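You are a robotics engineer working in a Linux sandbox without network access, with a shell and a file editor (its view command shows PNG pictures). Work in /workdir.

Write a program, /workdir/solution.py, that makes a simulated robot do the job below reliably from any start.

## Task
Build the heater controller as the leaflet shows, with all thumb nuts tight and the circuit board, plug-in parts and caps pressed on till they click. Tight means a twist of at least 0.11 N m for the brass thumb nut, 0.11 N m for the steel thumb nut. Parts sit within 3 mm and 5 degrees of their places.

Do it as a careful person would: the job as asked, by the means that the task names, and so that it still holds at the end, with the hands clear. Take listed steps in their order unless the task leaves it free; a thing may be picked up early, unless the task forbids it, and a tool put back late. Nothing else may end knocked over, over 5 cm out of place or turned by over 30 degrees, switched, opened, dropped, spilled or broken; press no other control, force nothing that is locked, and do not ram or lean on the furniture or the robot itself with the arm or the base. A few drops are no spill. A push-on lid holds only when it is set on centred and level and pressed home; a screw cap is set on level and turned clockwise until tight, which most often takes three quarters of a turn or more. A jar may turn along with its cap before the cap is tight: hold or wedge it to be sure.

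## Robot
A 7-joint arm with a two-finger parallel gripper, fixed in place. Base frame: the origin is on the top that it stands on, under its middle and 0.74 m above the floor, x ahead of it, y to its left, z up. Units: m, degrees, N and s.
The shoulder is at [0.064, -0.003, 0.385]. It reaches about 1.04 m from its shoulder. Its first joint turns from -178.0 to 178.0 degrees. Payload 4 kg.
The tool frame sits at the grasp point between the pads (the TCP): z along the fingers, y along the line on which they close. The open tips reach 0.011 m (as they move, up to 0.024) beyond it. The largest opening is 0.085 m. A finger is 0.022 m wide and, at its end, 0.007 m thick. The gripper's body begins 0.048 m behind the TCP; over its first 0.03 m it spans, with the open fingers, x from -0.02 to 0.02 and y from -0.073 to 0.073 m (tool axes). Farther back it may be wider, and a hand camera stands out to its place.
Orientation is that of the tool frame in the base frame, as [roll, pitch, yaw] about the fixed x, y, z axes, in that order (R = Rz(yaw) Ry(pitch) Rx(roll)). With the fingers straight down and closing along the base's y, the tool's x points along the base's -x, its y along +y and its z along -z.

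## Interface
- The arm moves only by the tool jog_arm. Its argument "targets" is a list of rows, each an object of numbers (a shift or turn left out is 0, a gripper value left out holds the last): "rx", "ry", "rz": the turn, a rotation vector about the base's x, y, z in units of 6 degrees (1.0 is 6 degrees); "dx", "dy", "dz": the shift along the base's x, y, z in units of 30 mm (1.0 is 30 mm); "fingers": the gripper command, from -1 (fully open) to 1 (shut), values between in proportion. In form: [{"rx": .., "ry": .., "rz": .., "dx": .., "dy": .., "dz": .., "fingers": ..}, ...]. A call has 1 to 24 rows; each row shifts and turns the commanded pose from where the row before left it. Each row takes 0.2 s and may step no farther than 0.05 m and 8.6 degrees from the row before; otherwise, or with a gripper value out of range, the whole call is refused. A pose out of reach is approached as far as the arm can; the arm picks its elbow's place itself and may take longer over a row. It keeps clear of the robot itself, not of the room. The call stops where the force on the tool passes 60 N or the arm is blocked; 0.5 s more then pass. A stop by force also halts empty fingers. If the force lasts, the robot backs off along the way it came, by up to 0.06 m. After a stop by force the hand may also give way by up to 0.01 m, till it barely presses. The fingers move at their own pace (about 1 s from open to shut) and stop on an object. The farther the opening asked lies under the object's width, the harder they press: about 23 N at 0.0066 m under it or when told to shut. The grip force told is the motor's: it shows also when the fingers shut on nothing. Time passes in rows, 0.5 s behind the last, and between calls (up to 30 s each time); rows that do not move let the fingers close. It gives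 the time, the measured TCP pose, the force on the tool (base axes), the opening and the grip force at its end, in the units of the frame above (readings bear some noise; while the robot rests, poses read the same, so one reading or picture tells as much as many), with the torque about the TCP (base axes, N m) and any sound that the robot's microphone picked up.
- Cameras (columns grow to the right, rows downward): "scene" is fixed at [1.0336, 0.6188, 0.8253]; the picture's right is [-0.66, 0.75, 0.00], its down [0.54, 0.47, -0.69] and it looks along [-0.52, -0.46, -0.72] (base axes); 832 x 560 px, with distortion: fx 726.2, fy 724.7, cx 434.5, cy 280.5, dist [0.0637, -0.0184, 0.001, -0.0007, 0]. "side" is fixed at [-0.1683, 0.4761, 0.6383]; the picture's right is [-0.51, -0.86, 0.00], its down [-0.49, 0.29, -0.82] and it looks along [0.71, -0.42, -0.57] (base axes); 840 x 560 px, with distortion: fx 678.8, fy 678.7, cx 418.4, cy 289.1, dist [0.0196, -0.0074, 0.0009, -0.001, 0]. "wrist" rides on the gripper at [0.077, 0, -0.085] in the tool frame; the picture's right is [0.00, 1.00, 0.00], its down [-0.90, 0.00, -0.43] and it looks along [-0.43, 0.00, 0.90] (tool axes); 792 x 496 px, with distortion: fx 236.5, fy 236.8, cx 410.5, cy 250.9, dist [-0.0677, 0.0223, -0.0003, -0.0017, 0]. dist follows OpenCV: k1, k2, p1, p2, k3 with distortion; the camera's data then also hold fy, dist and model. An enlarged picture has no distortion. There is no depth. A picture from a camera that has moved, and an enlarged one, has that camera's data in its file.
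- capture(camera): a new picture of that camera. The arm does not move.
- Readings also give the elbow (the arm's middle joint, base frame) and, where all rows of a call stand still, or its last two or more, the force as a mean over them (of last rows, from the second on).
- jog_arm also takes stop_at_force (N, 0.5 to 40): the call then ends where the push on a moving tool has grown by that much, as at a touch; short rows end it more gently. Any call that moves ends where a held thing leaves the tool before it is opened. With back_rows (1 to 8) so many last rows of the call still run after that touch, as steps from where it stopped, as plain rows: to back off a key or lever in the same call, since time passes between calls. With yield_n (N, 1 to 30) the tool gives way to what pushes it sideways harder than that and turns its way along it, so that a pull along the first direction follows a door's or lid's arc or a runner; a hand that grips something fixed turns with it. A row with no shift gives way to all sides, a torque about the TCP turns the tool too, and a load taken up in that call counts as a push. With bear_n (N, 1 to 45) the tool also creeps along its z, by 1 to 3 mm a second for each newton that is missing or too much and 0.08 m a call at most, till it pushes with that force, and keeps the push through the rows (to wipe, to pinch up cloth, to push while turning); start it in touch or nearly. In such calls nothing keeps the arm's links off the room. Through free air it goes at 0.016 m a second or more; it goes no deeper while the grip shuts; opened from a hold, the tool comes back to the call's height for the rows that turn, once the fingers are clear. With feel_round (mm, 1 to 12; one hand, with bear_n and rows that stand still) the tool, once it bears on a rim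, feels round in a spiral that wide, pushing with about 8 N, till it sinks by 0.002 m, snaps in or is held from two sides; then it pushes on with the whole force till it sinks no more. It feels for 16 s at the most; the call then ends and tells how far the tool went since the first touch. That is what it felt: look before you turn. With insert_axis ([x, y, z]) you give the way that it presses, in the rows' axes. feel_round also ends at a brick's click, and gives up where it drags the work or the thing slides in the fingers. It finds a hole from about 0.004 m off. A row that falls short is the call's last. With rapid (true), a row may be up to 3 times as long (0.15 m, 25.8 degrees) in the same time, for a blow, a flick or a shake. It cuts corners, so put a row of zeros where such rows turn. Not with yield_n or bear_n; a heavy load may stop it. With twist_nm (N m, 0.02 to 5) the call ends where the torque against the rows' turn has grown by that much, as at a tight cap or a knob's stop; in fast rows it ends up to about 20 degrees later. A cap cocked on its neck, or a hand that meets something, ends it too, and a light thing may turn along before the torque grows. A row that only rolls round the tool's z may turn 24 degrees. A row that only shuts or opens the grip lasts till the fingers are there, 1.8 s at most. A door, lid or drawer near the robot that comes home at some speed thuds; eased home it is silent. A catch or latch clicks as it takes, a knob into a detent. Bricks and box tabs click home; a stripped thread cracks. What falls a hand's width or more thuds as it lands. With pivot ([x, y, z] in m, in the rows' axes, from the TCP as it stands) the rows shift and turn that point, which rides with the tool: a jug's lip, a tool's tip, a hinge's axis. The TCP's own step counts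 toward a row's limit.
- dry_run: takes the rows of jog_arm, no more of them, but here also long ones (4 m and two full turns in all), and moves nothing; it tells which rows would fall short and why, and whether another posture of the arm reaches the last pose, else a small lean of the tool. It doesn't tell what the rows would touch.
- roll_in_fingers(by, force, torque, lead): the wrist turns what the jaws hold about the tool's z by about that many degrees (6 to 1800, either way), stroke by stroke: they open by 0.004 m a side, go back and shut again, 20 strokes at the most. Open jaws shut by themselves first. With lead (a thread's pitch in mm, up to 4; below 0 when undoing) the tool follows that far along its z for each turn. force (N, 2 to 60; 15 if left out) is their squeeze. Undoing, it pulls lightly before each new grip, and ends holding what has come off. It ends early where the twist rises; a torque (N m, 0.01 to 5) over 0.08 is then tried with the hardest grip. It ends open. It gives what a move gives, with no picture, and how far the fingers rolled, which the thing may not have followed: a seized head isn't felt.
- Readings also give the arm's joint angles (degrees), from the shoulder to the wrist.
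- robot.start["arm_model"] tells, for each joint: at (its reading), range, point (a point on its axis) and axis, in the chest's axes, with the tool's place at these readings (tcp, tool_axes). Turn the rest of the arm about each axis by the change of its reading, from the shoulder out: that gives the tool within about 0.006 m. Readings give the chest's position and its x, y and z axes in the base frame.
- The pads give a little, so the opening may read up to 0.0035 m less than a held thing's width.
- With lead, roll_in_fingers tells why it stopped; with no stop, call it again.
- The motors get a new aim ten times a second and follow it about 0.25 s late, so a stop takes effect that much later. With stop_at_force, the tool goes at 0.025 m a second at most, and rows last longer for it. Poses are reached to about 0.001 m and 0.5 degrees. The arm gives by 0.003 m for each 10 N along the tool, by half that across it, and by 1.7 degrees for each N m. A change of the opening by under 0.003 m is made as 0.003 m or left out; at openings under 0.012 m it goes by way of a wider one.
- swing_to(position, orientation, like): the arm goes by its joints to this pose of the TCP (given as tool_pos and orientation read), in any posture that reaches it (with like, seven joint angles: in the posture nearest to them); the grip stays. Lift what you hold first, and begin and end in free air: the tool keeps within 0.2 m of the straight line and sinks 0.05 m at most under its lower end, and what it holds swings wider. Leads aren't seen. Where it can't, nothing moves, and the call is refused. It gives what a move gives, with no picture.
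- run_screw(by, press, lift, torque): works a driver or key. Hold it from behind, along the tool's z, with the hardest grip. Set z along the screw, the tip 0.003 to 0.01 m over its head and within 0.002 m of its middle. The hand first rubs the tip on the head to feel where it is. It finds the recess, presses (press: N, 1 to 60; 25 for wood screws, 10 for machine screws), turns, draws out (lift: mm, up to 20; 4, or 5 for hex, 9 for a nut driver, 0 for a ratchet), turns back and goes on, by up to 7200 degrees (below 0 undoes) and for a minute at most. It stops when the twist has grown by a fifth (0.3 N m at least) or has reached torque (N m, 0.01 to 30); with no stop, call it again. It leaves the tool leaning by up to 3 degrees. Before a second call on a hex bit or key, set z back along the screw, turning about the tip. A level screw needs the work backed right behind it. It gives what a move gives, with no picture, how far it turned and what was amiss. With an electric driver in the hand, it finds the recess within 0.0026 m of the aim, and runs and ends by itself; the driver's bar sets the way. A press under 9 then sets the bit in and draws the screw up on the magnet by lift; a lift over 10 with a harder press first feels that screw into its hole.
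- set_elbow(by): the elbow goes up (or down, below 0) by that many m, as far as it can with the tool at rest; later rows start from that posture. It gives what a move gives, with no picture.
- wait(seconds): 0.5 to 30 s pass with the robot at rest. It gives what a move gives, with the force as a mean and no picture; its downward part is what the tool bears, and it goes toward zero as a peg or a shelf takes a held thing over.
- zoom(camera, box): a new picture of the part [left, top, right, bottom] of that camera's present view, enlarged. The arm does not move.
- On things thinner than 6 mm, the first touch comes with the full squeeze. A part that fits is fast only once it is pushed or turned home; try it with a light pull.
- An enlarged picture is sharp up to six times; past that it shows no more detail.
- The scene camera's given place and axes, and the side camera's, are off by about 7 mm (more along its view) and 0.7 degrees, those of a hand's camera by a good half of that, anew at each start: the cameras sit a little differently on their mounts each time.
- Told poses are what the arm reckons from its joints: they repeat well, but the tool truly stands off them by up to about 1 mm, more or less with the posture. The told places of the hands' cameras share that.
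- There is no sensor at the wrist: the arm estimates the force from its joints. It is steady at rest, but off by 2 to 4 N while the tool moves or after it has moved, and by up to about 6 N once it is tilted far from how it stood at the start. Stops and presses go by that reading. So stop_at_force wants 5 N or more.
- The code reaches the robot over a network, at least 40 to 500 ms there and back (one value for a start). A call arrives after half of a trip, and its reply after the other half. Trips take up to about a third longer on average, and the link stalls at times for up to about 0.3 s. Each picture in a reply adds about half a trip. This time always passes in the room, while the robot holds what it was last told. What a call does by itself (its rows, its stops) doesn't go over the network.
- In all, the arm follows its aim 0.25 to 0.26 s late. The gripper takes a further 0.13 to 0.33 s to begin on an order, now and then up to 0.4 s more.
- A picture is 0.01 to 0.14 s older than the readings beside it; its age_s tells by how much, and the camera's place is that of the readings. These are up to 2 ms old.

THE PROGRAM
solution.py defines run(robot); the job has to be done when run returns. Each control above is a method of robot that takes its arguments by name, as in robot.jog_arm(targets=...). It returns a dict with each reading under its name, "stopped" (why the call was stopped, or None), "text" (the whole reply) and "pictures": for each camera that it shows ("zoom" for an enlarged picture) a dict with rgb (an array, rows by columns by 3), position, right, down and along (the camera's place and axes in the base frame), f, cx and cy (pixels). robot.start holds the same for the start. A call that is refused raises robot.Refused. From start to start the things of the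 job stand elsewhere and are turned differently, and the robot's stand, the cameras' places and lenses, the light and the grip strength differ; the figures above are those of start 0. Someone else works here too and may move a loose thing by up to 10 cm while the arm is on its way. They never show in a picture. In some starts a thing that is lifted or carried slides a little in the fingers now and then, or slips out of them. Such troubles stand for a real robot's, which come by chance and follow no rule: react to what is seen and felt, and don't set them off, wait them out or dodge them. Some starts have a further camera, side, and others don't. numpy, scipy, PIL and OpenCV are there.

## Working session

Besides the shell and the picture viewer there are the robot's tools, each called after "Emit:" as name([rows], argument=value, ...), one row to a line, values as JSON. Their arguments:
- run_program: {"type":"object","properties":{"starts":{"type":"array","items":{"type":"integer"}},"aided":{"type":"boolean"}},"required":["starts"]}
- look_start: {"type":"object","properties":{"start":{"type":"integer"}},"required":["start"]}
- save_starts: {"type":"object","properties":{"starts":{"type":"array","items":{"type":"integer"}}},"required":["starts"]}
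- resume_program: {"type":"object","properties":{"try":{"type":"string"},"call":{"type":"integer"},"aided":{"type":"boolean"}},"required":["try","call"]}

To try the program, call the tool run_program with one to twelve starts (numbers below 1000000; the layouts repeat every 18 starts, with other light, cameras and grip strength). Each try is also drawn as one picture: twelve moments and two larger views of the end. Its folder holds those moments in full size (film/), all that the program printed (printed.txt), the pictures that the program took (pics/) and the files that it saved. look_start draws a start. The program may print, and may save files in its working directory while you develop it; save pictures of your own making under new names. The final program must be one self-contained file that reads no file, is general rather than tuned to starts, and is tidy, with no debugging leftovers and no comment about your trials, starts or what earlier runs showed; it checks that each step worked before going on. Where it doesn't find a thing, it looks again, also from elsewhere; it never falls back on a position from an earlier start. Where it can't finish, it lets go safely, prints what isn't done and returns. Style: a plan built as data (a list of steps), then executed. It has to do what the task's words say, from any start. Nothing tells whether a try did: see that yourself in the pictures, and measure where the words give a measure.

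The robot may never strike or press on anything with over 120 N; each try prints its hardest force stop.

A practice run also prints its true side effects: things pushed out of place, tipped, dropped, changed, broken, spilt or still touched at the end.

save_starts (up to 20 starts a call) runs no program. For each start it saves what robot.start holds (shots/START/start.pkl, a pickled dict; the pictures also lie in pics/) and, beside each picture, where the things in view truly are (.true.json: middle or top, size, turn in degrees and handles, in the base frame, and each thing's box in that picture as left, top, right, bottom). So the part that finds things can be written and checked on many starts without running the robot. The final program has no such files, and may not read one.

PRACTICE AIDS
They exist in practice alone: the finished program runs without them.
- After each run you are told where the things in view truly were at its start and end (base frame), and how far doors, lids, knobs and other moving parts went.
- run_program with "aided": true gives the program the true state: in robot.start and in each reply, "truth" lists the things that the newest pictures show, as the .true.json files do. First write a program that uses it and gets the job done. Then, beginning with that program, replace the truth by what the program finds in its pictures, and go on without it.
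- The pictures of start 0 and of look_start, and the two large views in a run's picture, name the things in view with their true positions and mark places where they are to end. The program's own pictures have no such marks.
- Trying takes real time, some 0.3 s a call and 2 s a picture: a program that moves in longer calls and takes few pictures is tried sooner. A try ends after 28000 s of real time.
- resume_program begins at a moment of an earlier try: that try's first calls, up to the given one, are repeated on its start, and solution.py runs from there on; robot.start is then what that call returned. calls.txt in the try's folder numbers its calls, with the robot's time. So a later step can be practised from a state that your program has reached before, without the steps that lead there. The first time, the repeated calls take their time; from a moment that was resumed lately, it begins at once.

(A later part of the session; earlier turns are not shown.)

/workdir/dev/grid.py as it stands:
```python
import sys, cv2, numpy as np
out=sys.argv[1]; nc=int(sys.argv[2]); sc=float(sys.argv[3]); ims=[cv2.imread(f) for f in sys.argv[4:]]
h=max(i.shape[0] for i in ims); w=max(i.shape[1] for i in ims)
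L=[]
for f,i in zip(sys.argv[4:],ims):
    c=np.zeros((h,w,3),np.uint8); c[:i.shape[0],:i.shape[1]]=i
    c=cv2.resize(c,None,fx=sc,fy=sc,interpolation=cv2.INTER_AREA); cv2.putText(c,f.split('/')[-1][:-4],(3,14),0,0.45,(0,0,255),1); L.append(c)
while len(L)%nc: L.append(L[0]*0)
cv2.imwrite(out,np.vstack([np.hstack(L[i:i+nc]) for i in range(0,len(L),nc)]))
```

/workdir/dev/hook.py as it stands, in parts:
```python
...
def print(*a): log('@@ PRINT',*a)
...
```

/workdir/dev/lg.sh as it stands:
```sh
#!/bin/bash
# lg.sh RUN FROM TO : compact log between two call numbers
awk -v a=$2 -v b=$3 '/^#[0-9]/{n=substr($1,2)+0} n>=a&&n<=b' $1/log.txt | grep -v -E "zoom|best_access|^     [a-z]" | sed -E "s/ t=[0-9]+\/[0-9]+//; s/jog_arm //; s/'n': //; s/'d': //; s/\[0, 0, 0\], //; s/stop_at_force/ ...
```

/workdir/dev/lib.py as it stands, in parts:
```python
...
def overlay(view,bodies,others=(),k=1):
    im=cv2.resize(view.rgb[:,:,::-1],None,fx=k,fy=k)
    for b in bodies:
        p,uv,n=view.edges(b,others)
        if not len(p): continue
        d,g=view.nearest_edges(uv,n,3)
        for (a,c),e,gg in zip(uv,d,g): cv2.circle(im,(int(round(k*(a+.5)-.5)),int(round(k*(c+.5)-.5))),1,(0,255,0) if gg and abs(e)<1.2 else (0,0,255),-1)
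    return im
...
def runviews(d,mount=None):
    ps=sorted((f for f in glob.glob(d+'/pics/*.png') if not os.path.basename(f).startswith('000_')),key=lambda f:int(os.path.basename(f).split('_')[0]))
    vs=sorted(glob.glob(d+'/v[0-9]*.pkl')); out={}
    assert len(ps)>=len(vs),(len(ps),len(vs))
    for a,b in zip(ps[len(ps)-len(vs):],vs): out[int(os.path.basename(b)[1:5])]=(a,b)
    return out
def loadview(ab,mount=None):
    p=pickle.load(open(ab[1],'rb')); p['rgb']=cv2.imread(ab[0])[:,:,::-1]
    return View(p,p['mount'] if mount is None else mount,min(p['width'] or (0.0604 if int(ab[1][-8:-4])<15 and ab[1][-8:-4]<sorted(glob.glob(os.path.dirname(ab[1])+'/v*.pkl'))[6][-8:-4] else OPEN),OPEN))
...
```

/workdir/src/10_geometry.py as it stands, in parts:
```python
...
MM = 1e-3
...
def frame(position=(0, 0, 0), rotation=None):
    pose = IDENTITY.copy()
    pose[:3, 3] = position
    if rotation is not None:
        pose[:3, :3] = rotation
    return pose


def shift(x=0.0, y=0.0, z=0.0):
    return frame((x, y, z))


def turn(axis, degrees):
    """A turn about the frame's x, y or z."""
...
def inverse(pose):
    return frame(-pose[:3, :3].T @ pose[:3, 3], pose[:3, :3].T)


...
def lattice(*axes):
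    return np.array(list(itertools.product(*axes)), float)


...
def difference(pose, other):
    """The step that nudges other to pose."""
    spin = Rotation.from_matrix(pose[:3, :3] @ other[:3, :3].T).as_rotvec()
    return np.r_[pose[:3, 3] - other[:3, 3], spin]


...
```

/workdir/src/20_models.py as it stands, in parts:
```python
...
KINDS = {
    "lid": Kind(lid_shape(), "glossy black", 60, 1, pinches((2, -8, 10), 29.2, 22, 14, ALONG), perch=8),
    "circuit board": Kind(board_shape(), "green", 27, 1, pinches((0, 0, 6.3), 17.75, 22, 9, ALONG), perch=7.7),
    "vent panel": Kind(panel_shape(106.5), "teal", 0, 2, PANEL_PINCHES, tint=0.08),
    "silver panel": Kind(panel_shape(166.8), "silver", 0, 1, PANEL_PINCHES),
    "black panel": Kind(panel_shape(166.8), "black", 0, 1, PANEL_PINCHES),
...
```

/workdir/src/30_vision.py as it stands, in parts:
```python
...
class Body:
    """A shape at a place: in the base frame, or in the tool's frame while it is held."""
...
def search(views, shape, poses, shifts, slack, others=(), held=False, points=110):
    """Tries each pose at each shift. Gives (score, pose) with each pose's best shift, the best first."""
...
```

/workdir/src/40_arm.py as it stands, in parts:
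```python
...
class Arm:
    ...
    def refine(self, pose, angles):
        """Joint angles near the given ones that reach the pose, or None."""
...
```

```bash
cd /workdir; grep -n "fit\[see" runs/011_start0/log.txt | awk -F: '$1>0' | head -0; dev/lg.sh runs/011_start0 897 935 170 | grep -E "see_held|^#" | cut -c1-130 | head -24; cat > /tmp/a.py <<'E'
import sys; sys.path.insert(0,'/workdir/dev')
from lib import *
R=runviews('runs/011_start0'); shape=KINDS['vent panel'].shape
def fd(e): return f"[{' '.join('%.2f'%x for x in e[:3]*1e3)} | {' '.join('%.1f'%x for x in np.degrees(e[3:]))}]"
nom=inverse(frame(np.array([2.15,0,47.4])*MM,Rotation.from_euler('xyz',[180,20,0],degrees=True).as_matrix()))
ims=[]
for n in (898,901,913,918,1228):
    v=loadview(R[min(R,key=lambda j:abs(j-n))]); firm=np.r_[np.array([1.0, 0.2, 0.15]) * MM, np.radians([0.5, 2.0, 0.5])]
    pivot = shift(z=0.017); turned = [pivot @ turn("y", angle) @ inverse(pivot) @ nom for angle in np.arange(-30, 31, 1)]
    shifts = lattice(np.arange(-12, 13,.5), [0], np.arange(-14, 15,.5)) * MM
    starts = [nom] + [pose for _, pose in search([v], shape, turned, shifts, 0.5*MM, held=True,points=300)[:8]]
    bs=[Body(shape,p,True) for p in starts]; sc=[refine([v],x,firm*(2,1,20,2,2,2),[],0.001) for x in bs]
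    print(n,[(round(s,2),fd(difference(b.pose,nom)[[0,1,2,4]])) for s,b in sorted(zip(sc,bs),key=lambda r:-r[0])[:4]])
    ims.append(overlay(v,[bs[int(np.argmax(sc))]],k=2)[:,590:990])
cv2.imwrite('/tmp/o.png',np.hstack(ims[:4]))
E
python3 /tmp/a.py
```

```text
#897 {4, [0.0, 0.0, 71.85]} -> [-253.5   11.6  133.2] F=[1.9, 0.5, -1.3] w=2.6
   fit[see_held] vent panel 0.76 moved [-0.32 -0.02 0.00 | -0.03 -0.30 -0.01] at [13.87 -0.02 45.61 | 179.97 19.70 -0.02]
#899 swing_to {err: 1.1} -> [-90.   -2.2 139.8] F=[-0.8, 0.7, -2.5] w=2.6
#900 {2, [0.0, 0.0, -20.0]} -> [-90.6  -2.3 119.9] F=[0.9, 1.3, 0.4] w=2.6
   fit[see_held] vent panel 0.66 moved [-0.14 -0.04 0.00 | 0.06 -0.68 -0.01] at [13.73 -0.06 45.62 | -179.96 19.02 -0.00]
#903 {3, [-0.81, 0.23, -19.4]} -> [-90.8  -2.5 100.7] F=[2.0, -1.0, -0.1] w=2.6
   fit[see_held] vent panel 0.71 moved [-0.28 -0.05 0.00 | 0.06 -0.46 -0.01] at [13.45 -0.10 45.62 | -179.90 18.56 0.01]
#906 {1, [0.21, -0.03, 0.04]} -> [-90.9  -2.2 100.4] F=[1.3, -0.6, -0.1] w=2.6
   fit[see_held] vent panel 0.65 moved [-0.04 -0.02 0.01 | 0.01 -0.58 -0.01] at [13.41 -0.12 45.63 | -179.89 17.97 0.01]
#909 {1, [0.19, 0.13, 0.17]} -> [-90.9  -2.3 101. ] F=[1.2, 1.3, -1.8] w=2.6
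   fit[see_held] vent panel 0.67 moved [-0.17 -0.01 0.01 | 0.02 -0.41 0.00] at [13.24 -0.13 45.63 | -179.87 17.56 0.02]
#912 {1, [0.22, 0.36, -0.27]} -> [-90.9  -1.6 100.5] F=[2.0, 1.1, -1.5] w=2.6
   fit[see_held] vent panel 0.69 moved [0.52 -0.01 0.02 | 0.00 0.55 0.04] at [13.77 -0.13 45.65 | -179.87 18.11 0.06]
#915 {saf: 7, 14, [0.0, 0.0, -55.82]} -> [-90.6  -1.3  53.1] F=[1.2, -0.5, 0.0] w=2.6 stopped in row 14: TOUCH
#916 {saf: 15, 3, [0.0, 0.0, -10.26]} -> [-90.7  -1.6  52.2] F=[0.8, -0.5, -1.9] w=2.6 stopped in row 3: TOUCH
#917 {11, [0.05, 0.16, 51.03]} -> [-90.9  -1.4 103.4] F=[-0.2, 0.3, -2.0] w=2.6
   fit[see_held] vent panel 0.57 moved [0.42 -0.00 0.01 | 0.01 -2.17 0.03] at [14.18 -0.14 45.66 | -179.86 15.94 0.09]
#920 {1, [-0.13, 2.06, -2.39]} -> [-90.3   0.  100.9] F=[0.4, 0.2, -0.6] w=2.6
   fit[see_held] vent panel 0.61 moved [-0.18 -0.02 0.01 | -0.00 -0.17 -0.02] at [14.00 -0.16 45.67 | -179.86 15.77 0.07]
#923 {1, [-0.24, 0.23, -0.23]} -> [-90.9   0.6  99.9] F=[1.9, 0.2, -0.4] w=2.6
   fit[see_held] vent panel 0.54 moved [-0.20 -0.01 0.01 | -0.02 -0.13 0.07] at [13.81 -0.17 45.68 | -179.89 15.63 0.13]
#926 {1, [0.07, -0.34, 0.54]} -> [-91.1   0.6 100.4] F=[1.5, 0.2, -1.6] w=2.6
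   fit[see_held] vent panel 0.59 moved [-0.04 -0.00 0.01 | 0.04 -0.02 0.01] at [13.77 -0.17 45.69 | -179.85 15.61 0.15]
#929 {1, [0.25, -0.52, 0.06]} -> [-8.990e+01  1.000e-01  1.007e+02] F=[0.2, 1.1, -0.6] w=2.6
898 [(np.float64(0.83), '[-0.40 -0.02 0.47 | -0.3]'), (np.float64(0.83), '[-0.67 -0.01 1.06 | -0.8]'), (np.float64(0.81), '[-0.39 -0.02 0.44 | -0.3]'), (np.float64(0.81), '[-0.39 -0.02 0.44 | -0.3]')]
901 [(np.float64(0.81), '[0.40 -0.07 4.87 | -2.4]'), (np.float64(0.81), '[0.40 -0.07 4.88 | -2.4]'), (np.float64(0.7), '[-0.02 -0.07 5.87 | -3.4]'), (np.float64(0.7), '[-0.24 -0.07 6.40 | -3.9]')]
913 [(np.float64(0.85), '[-1.58 -0.10 7.15 | -3.4]'), (np.float64(0.85), '[-1.59 -0.10 7.17 | -3.4]'), (np.float64(0.85), '[-1.60 -0.10 7.19 | -3.4]'), (np.float64(0.75), '[-5.45 -0.11 11.52 | -5.1]')]
918 [(np.float64(0.78), '[0.08 -0.03 4.12 | -3.0]'), (np.float64(0.78), '[0.06 -0.03 4.13 | -3.0]'), (np.float64(0.75), '[-5.05 -0.11 9.86 | -5.4]'), (np.float64(0.72), '[-5.12 -0.11 9.94 | -5.5]')]
1228 [(np.float64(0.88), '[-7.24 -0.02 3.07 | -18.4]'), (np.float64(0.88), '[-7.26 -0.02 3.10 | -18.4]'), (np.float64(0.88), '[-7.28 -0.02 3.13 | -18.4]'), (np.float64(0.86), '[-5.19 -0.03 1.07 | -16.9]')]
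```

View /tmp/o.png

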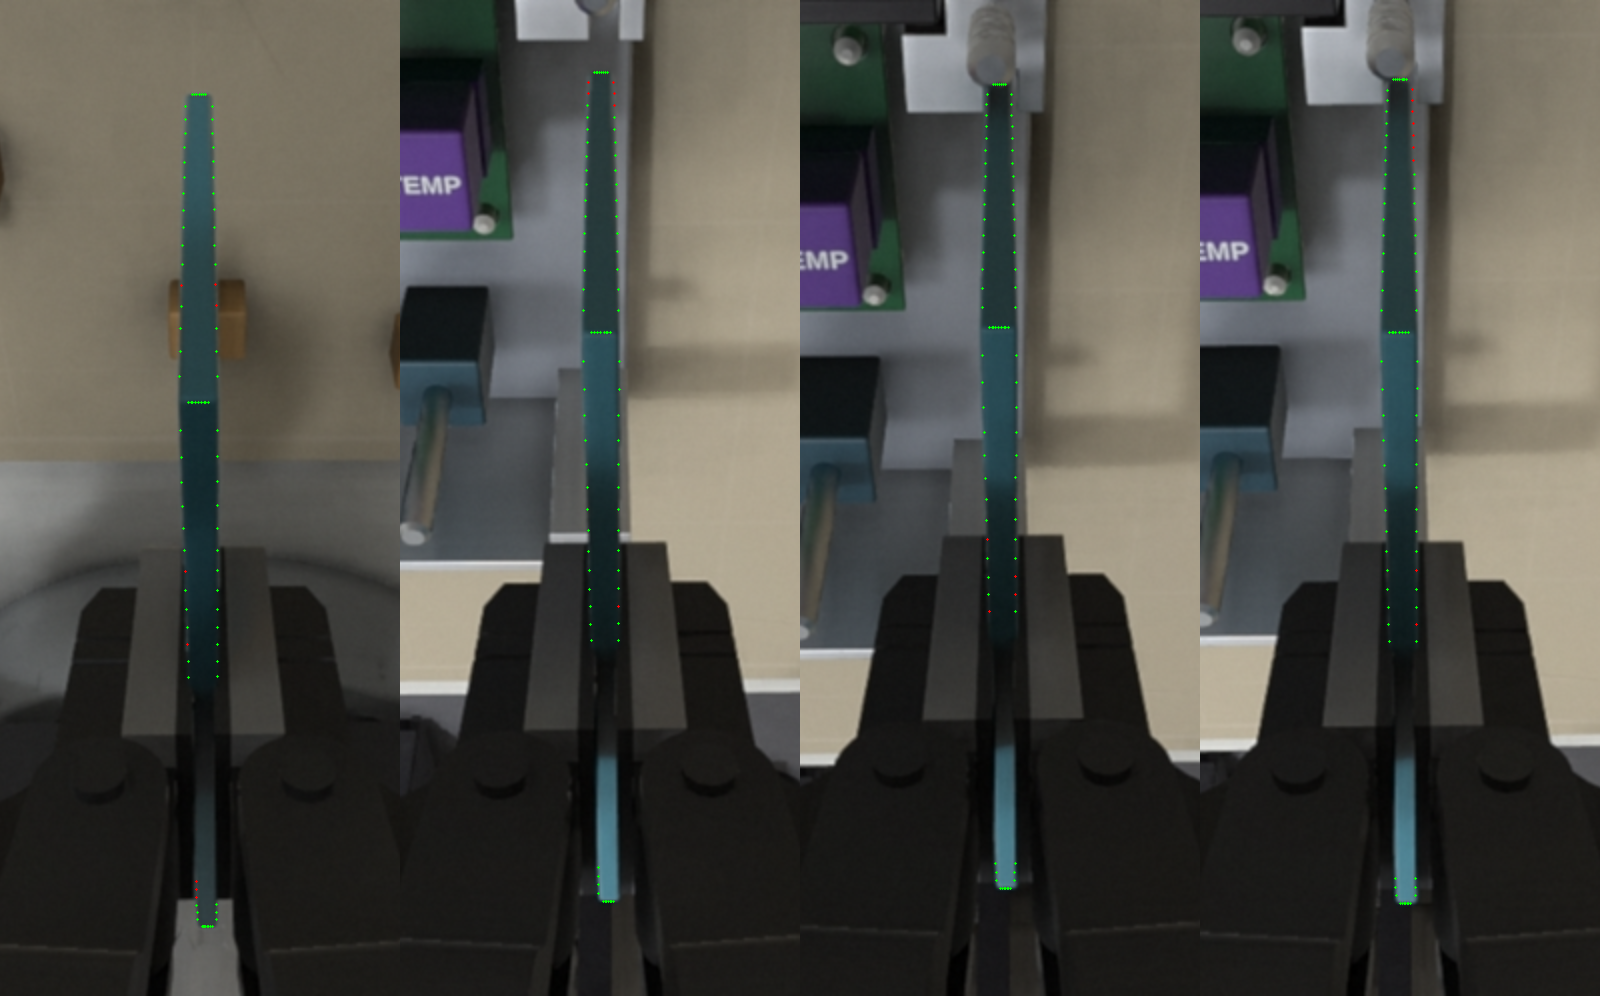

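```bash
cd /workdir; for s in 0 4 11; do echo == $s; awk '/^   height/{h=$2} /heard/{hd=hd" "substr($0,index($0,"heard"),16)} /fit\[check\]/{l=$0} /== check/{print $3,$4,"h="h, hd, substr(l,index(l,"body")+5,4), substr(l,index(l," at ")+4,60); hd=""}' runs/011_start$s/log.txt | head -11 | cut -c1-130; done; grep -h "heard" runs/011_start*/log.txt | sed -E "s/.*stop_at_force': ([0-9]+).*F=(\[[^]]*\]).*heard': (.*)/\1 \2 \3/" | sort | uniq -c | sort -rn | head -30 | cut -c1-150
```

```text
== 0
heat sink h=0.40  0.96 [50.46 0.40 0.77 | 0.15 -0.19 -0.16]
relay 1s h=0.33  0.95 [50.36 -0.28 12.80 | -0.08 -0.47 -179.89]
brass nut h=1.71  0.87 [50.45 24.15 32.98 | 0.15 -0.45 29.97]
brass nut h=2.98  0.83 [50.00 -24.57 33.48 | -0.28 -0.40 119.71]
circuit board h=1.43  heard': 'snap'} 0.92 [-29.98 -20.39 8.53 | 0.17 -0.01 -0.06]
red plug h=6.73  heard': 'snap'} 0.90 [1.90 -20.57 12.61 | 0.36 -0.20 -0.33]
blue plug h=8.89  heard': 'snap'} 0.90 [-19.81 -21.07 14.50 | 0.13 -1.28 -0.36]
yellow plug h=5.18  heard': 'snap'} 0.85 [-38.93 -20.69 14.09 | 0.08 0.42 -0.38]
purple plug h=6.94  heard': 'snap'} 0.90 [-62.09 -20.48 13.19 | 0.03 0.07 -0.17]
silver panel h=0.59  0.89 [-0.91 59.23 -1.64 | -0.10 0.13 -0.20]
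black panel h=1.26  0.77 [-1.61 -60.56 2.56 | 0.22 -0.03 -0.22]
== 4
heat sink h=0.32  0.95 [50.36 0.08 0.34 | -0.23 -0.15 -0.14]
relay 1s h=0.14  0.95 [50.62 -0.33 12.68 | 0.45 -0.07 179.90]
brass nut h=2.06  0.85 [50.46 23.59 34.20 | 0.22 0.24 -120.18]
brass nut h=3.22  0.84 [50.26 -24.29 33.24 | 0.57 -0.05 -30.26]
circuit board h=1.34  heard': 'snap'} 0.93 [-29.59 -20.05 8.53 | 0.03 -0.10 -0.05]
red plug h=5.98  heard': 'snap'} 0.90 [1.80 -20.31 12.16 | 0.25 -0.47 -0.46]
blue plug h=6.16  heard': 'snap'} 0.88 [-19.09 -20.43 12.58 | -0.26 -0.30 179.83]
yellow plug h=4.60  heard': 'snap'} 0.86 [-38.21 -20.61 13.22 | -0.07 0.48 -0.10]
purple plug h=6.56  heard': 'snap'} 0.89 [-61.15 -20.38 12.54 | -0.71 0.63 179.73]
silver panel h=-0.12  0.91 [-0.26 60.39 -1.12 | -0.02 0.11 -0.24]
black panel h=0.40  0.89 [1.42 -60.36 -0.15 | -0.01 -0.17 -0.17]
== 11
heat sink h=0.62  0.96 [49.74 -0.58 1.10 | 0.14 0.18 179.89]
relay 1s h=0.78  0.94 [49.66 0.79 12.69 | 0.39 0.01 -179.58]
brass nut h=3.74  0.84 [50.17 24.36 33.04 | 0.20 -0.08 -119.88]
brass nut h=2.85  0.80 [50.36 -24.29 33.66 | -0.38 0.48 30.31]
circuit board h=1.31  heard': 'snap'} 0.96 [-30.09 -19.89 8.76 | 0.02 -0.08 -0.01]
red plug h=5.98  heard': 'snap'} 0.90 [0.83 -19.80 13.06 | -0.03 -0.08 179.99]
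blue plug h=6.62  heard': 'snap'} 0.90 [-20.13 -19.68 12.99 | 0.33 -0.11 0.48]
yellow plug h=6.19  heard': 'snap'} 0.90 [-40.99 -20.03 12.68 | -0.02 -0.68 179.96]
purple plug h=6.51  heard': 'snap'} 0.88 [-61.02 -19.96 12.55 | 0.03 0.04 -179.65]
silver panel h=0.30  0.61 [-0.11 60.45 0.18 | -0.20 0.07 -0.27]
black panel h=-2.11  0.87 [-0.46 -59.61 -1.38 | 0.20 0.22 0.05]
      1 22 [2.7, 1.3, -0.5] 'snap'}
      1 22 [1.7, -0.2, 0.3] 'snap'}
      1 22 [1.6, 1.2, 1.4] 'snap'}
      1 22 [0.9, 0.6, 0.2] 'snap'}
      1 22 [0.9, -2.1, 2.5] 'snap'}
      1 22 [0.6, 0.4, 3.2] 'snap'}
      1 22 [0.4, -0.9, -4.2] 'snap'}
      1 22 [0.3, -1.3, 0.9] 'snap'}
      1 22 [0.1, 1.2, 2.9] 'snap'}
      1 22 [0.1, 0.7, 5.2] 'snap'}
      1 22 [-1.1, -0.2, 0.8] 'snap'}
      1 22 [-0.4, -1.2, 5.3] 'snap'}
      1 22 [-0.4, -0.3, 3.7] 'snap'}
      1 22 [-0.2, -1.5, 0.9] 'snap'}
      1 22 [-0.1, -2.3, 1.4] 'snap'}
```

```bash
cd /workdir; ls runs/002_start0/pics runs/003_start0/pics | grep png | tr '\n' ' '; ls pics | head -30; python3 dev/grid.py /tmp/o.png 6 0.3 $(ls runs/002_start0/pics/*.png runs/003_start0/pics/*.png | grep -v 000_ | head -36)
```

```text
000_scene.png 000_side.png 000_wrist.png 001_zoom.png 002_zoom.png 003_zoom.png 004_zoom.png 005_zoom.png 006_zoom.png 007_zoom.png 008_zoom.png 009_zoom.png 010_zoom.png 011_zoom.png 012_zoom.png 013_zoom.png 014_zoom.png 000_scene.png 000_side.png 000_wrist.png 003_wrist.png 004_zoom.png 007_zoom.png 016_wrist.png 019_wrist.png 
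```

View /tmp/o.png

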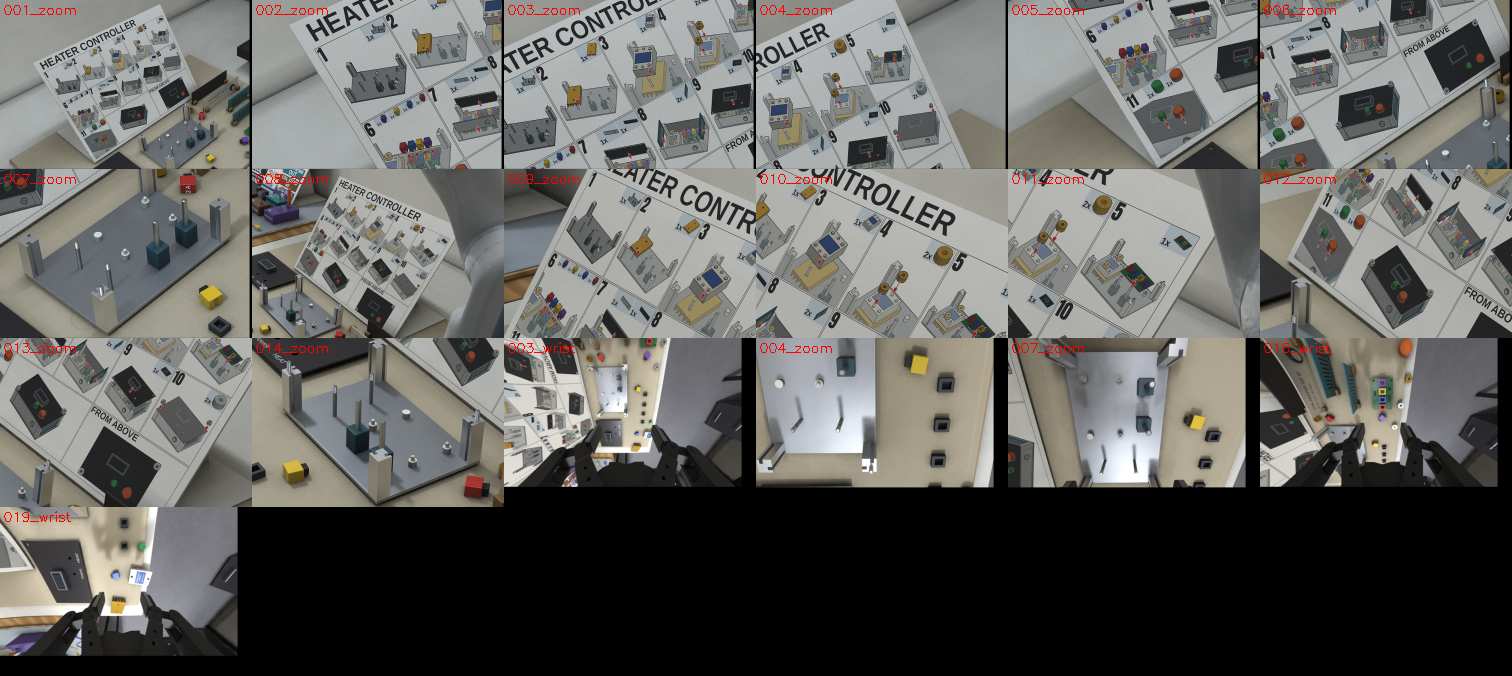

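```bash
cd /workdir; python3 - <<'E'
import cv2,numpy as np
P='runs/002_start0/pics/'
def c(f,x0,y0,x1,y1): return cv2.resize(cv2.imread(P+f)[y0:y1,x0:x1],(520,440),interpolation=cv2.INTER_CUBIC)
a=[c('010_zoom.png',100,130,400,400),c('005_zoom.png',300,90,560,320),c('005_zoom.png',380,290,640,520),c('006_zoom.png',0,90,260,320),c('006_zoom.png',230,330,500,560),c('006_zoom.png',540,90,840,350)]
cv2.imwrite('/tmp/o.png',np.vstack([np.hstack(a[:3]),np.hstack(a[3:])]))
E
```

```text
(no output)
```

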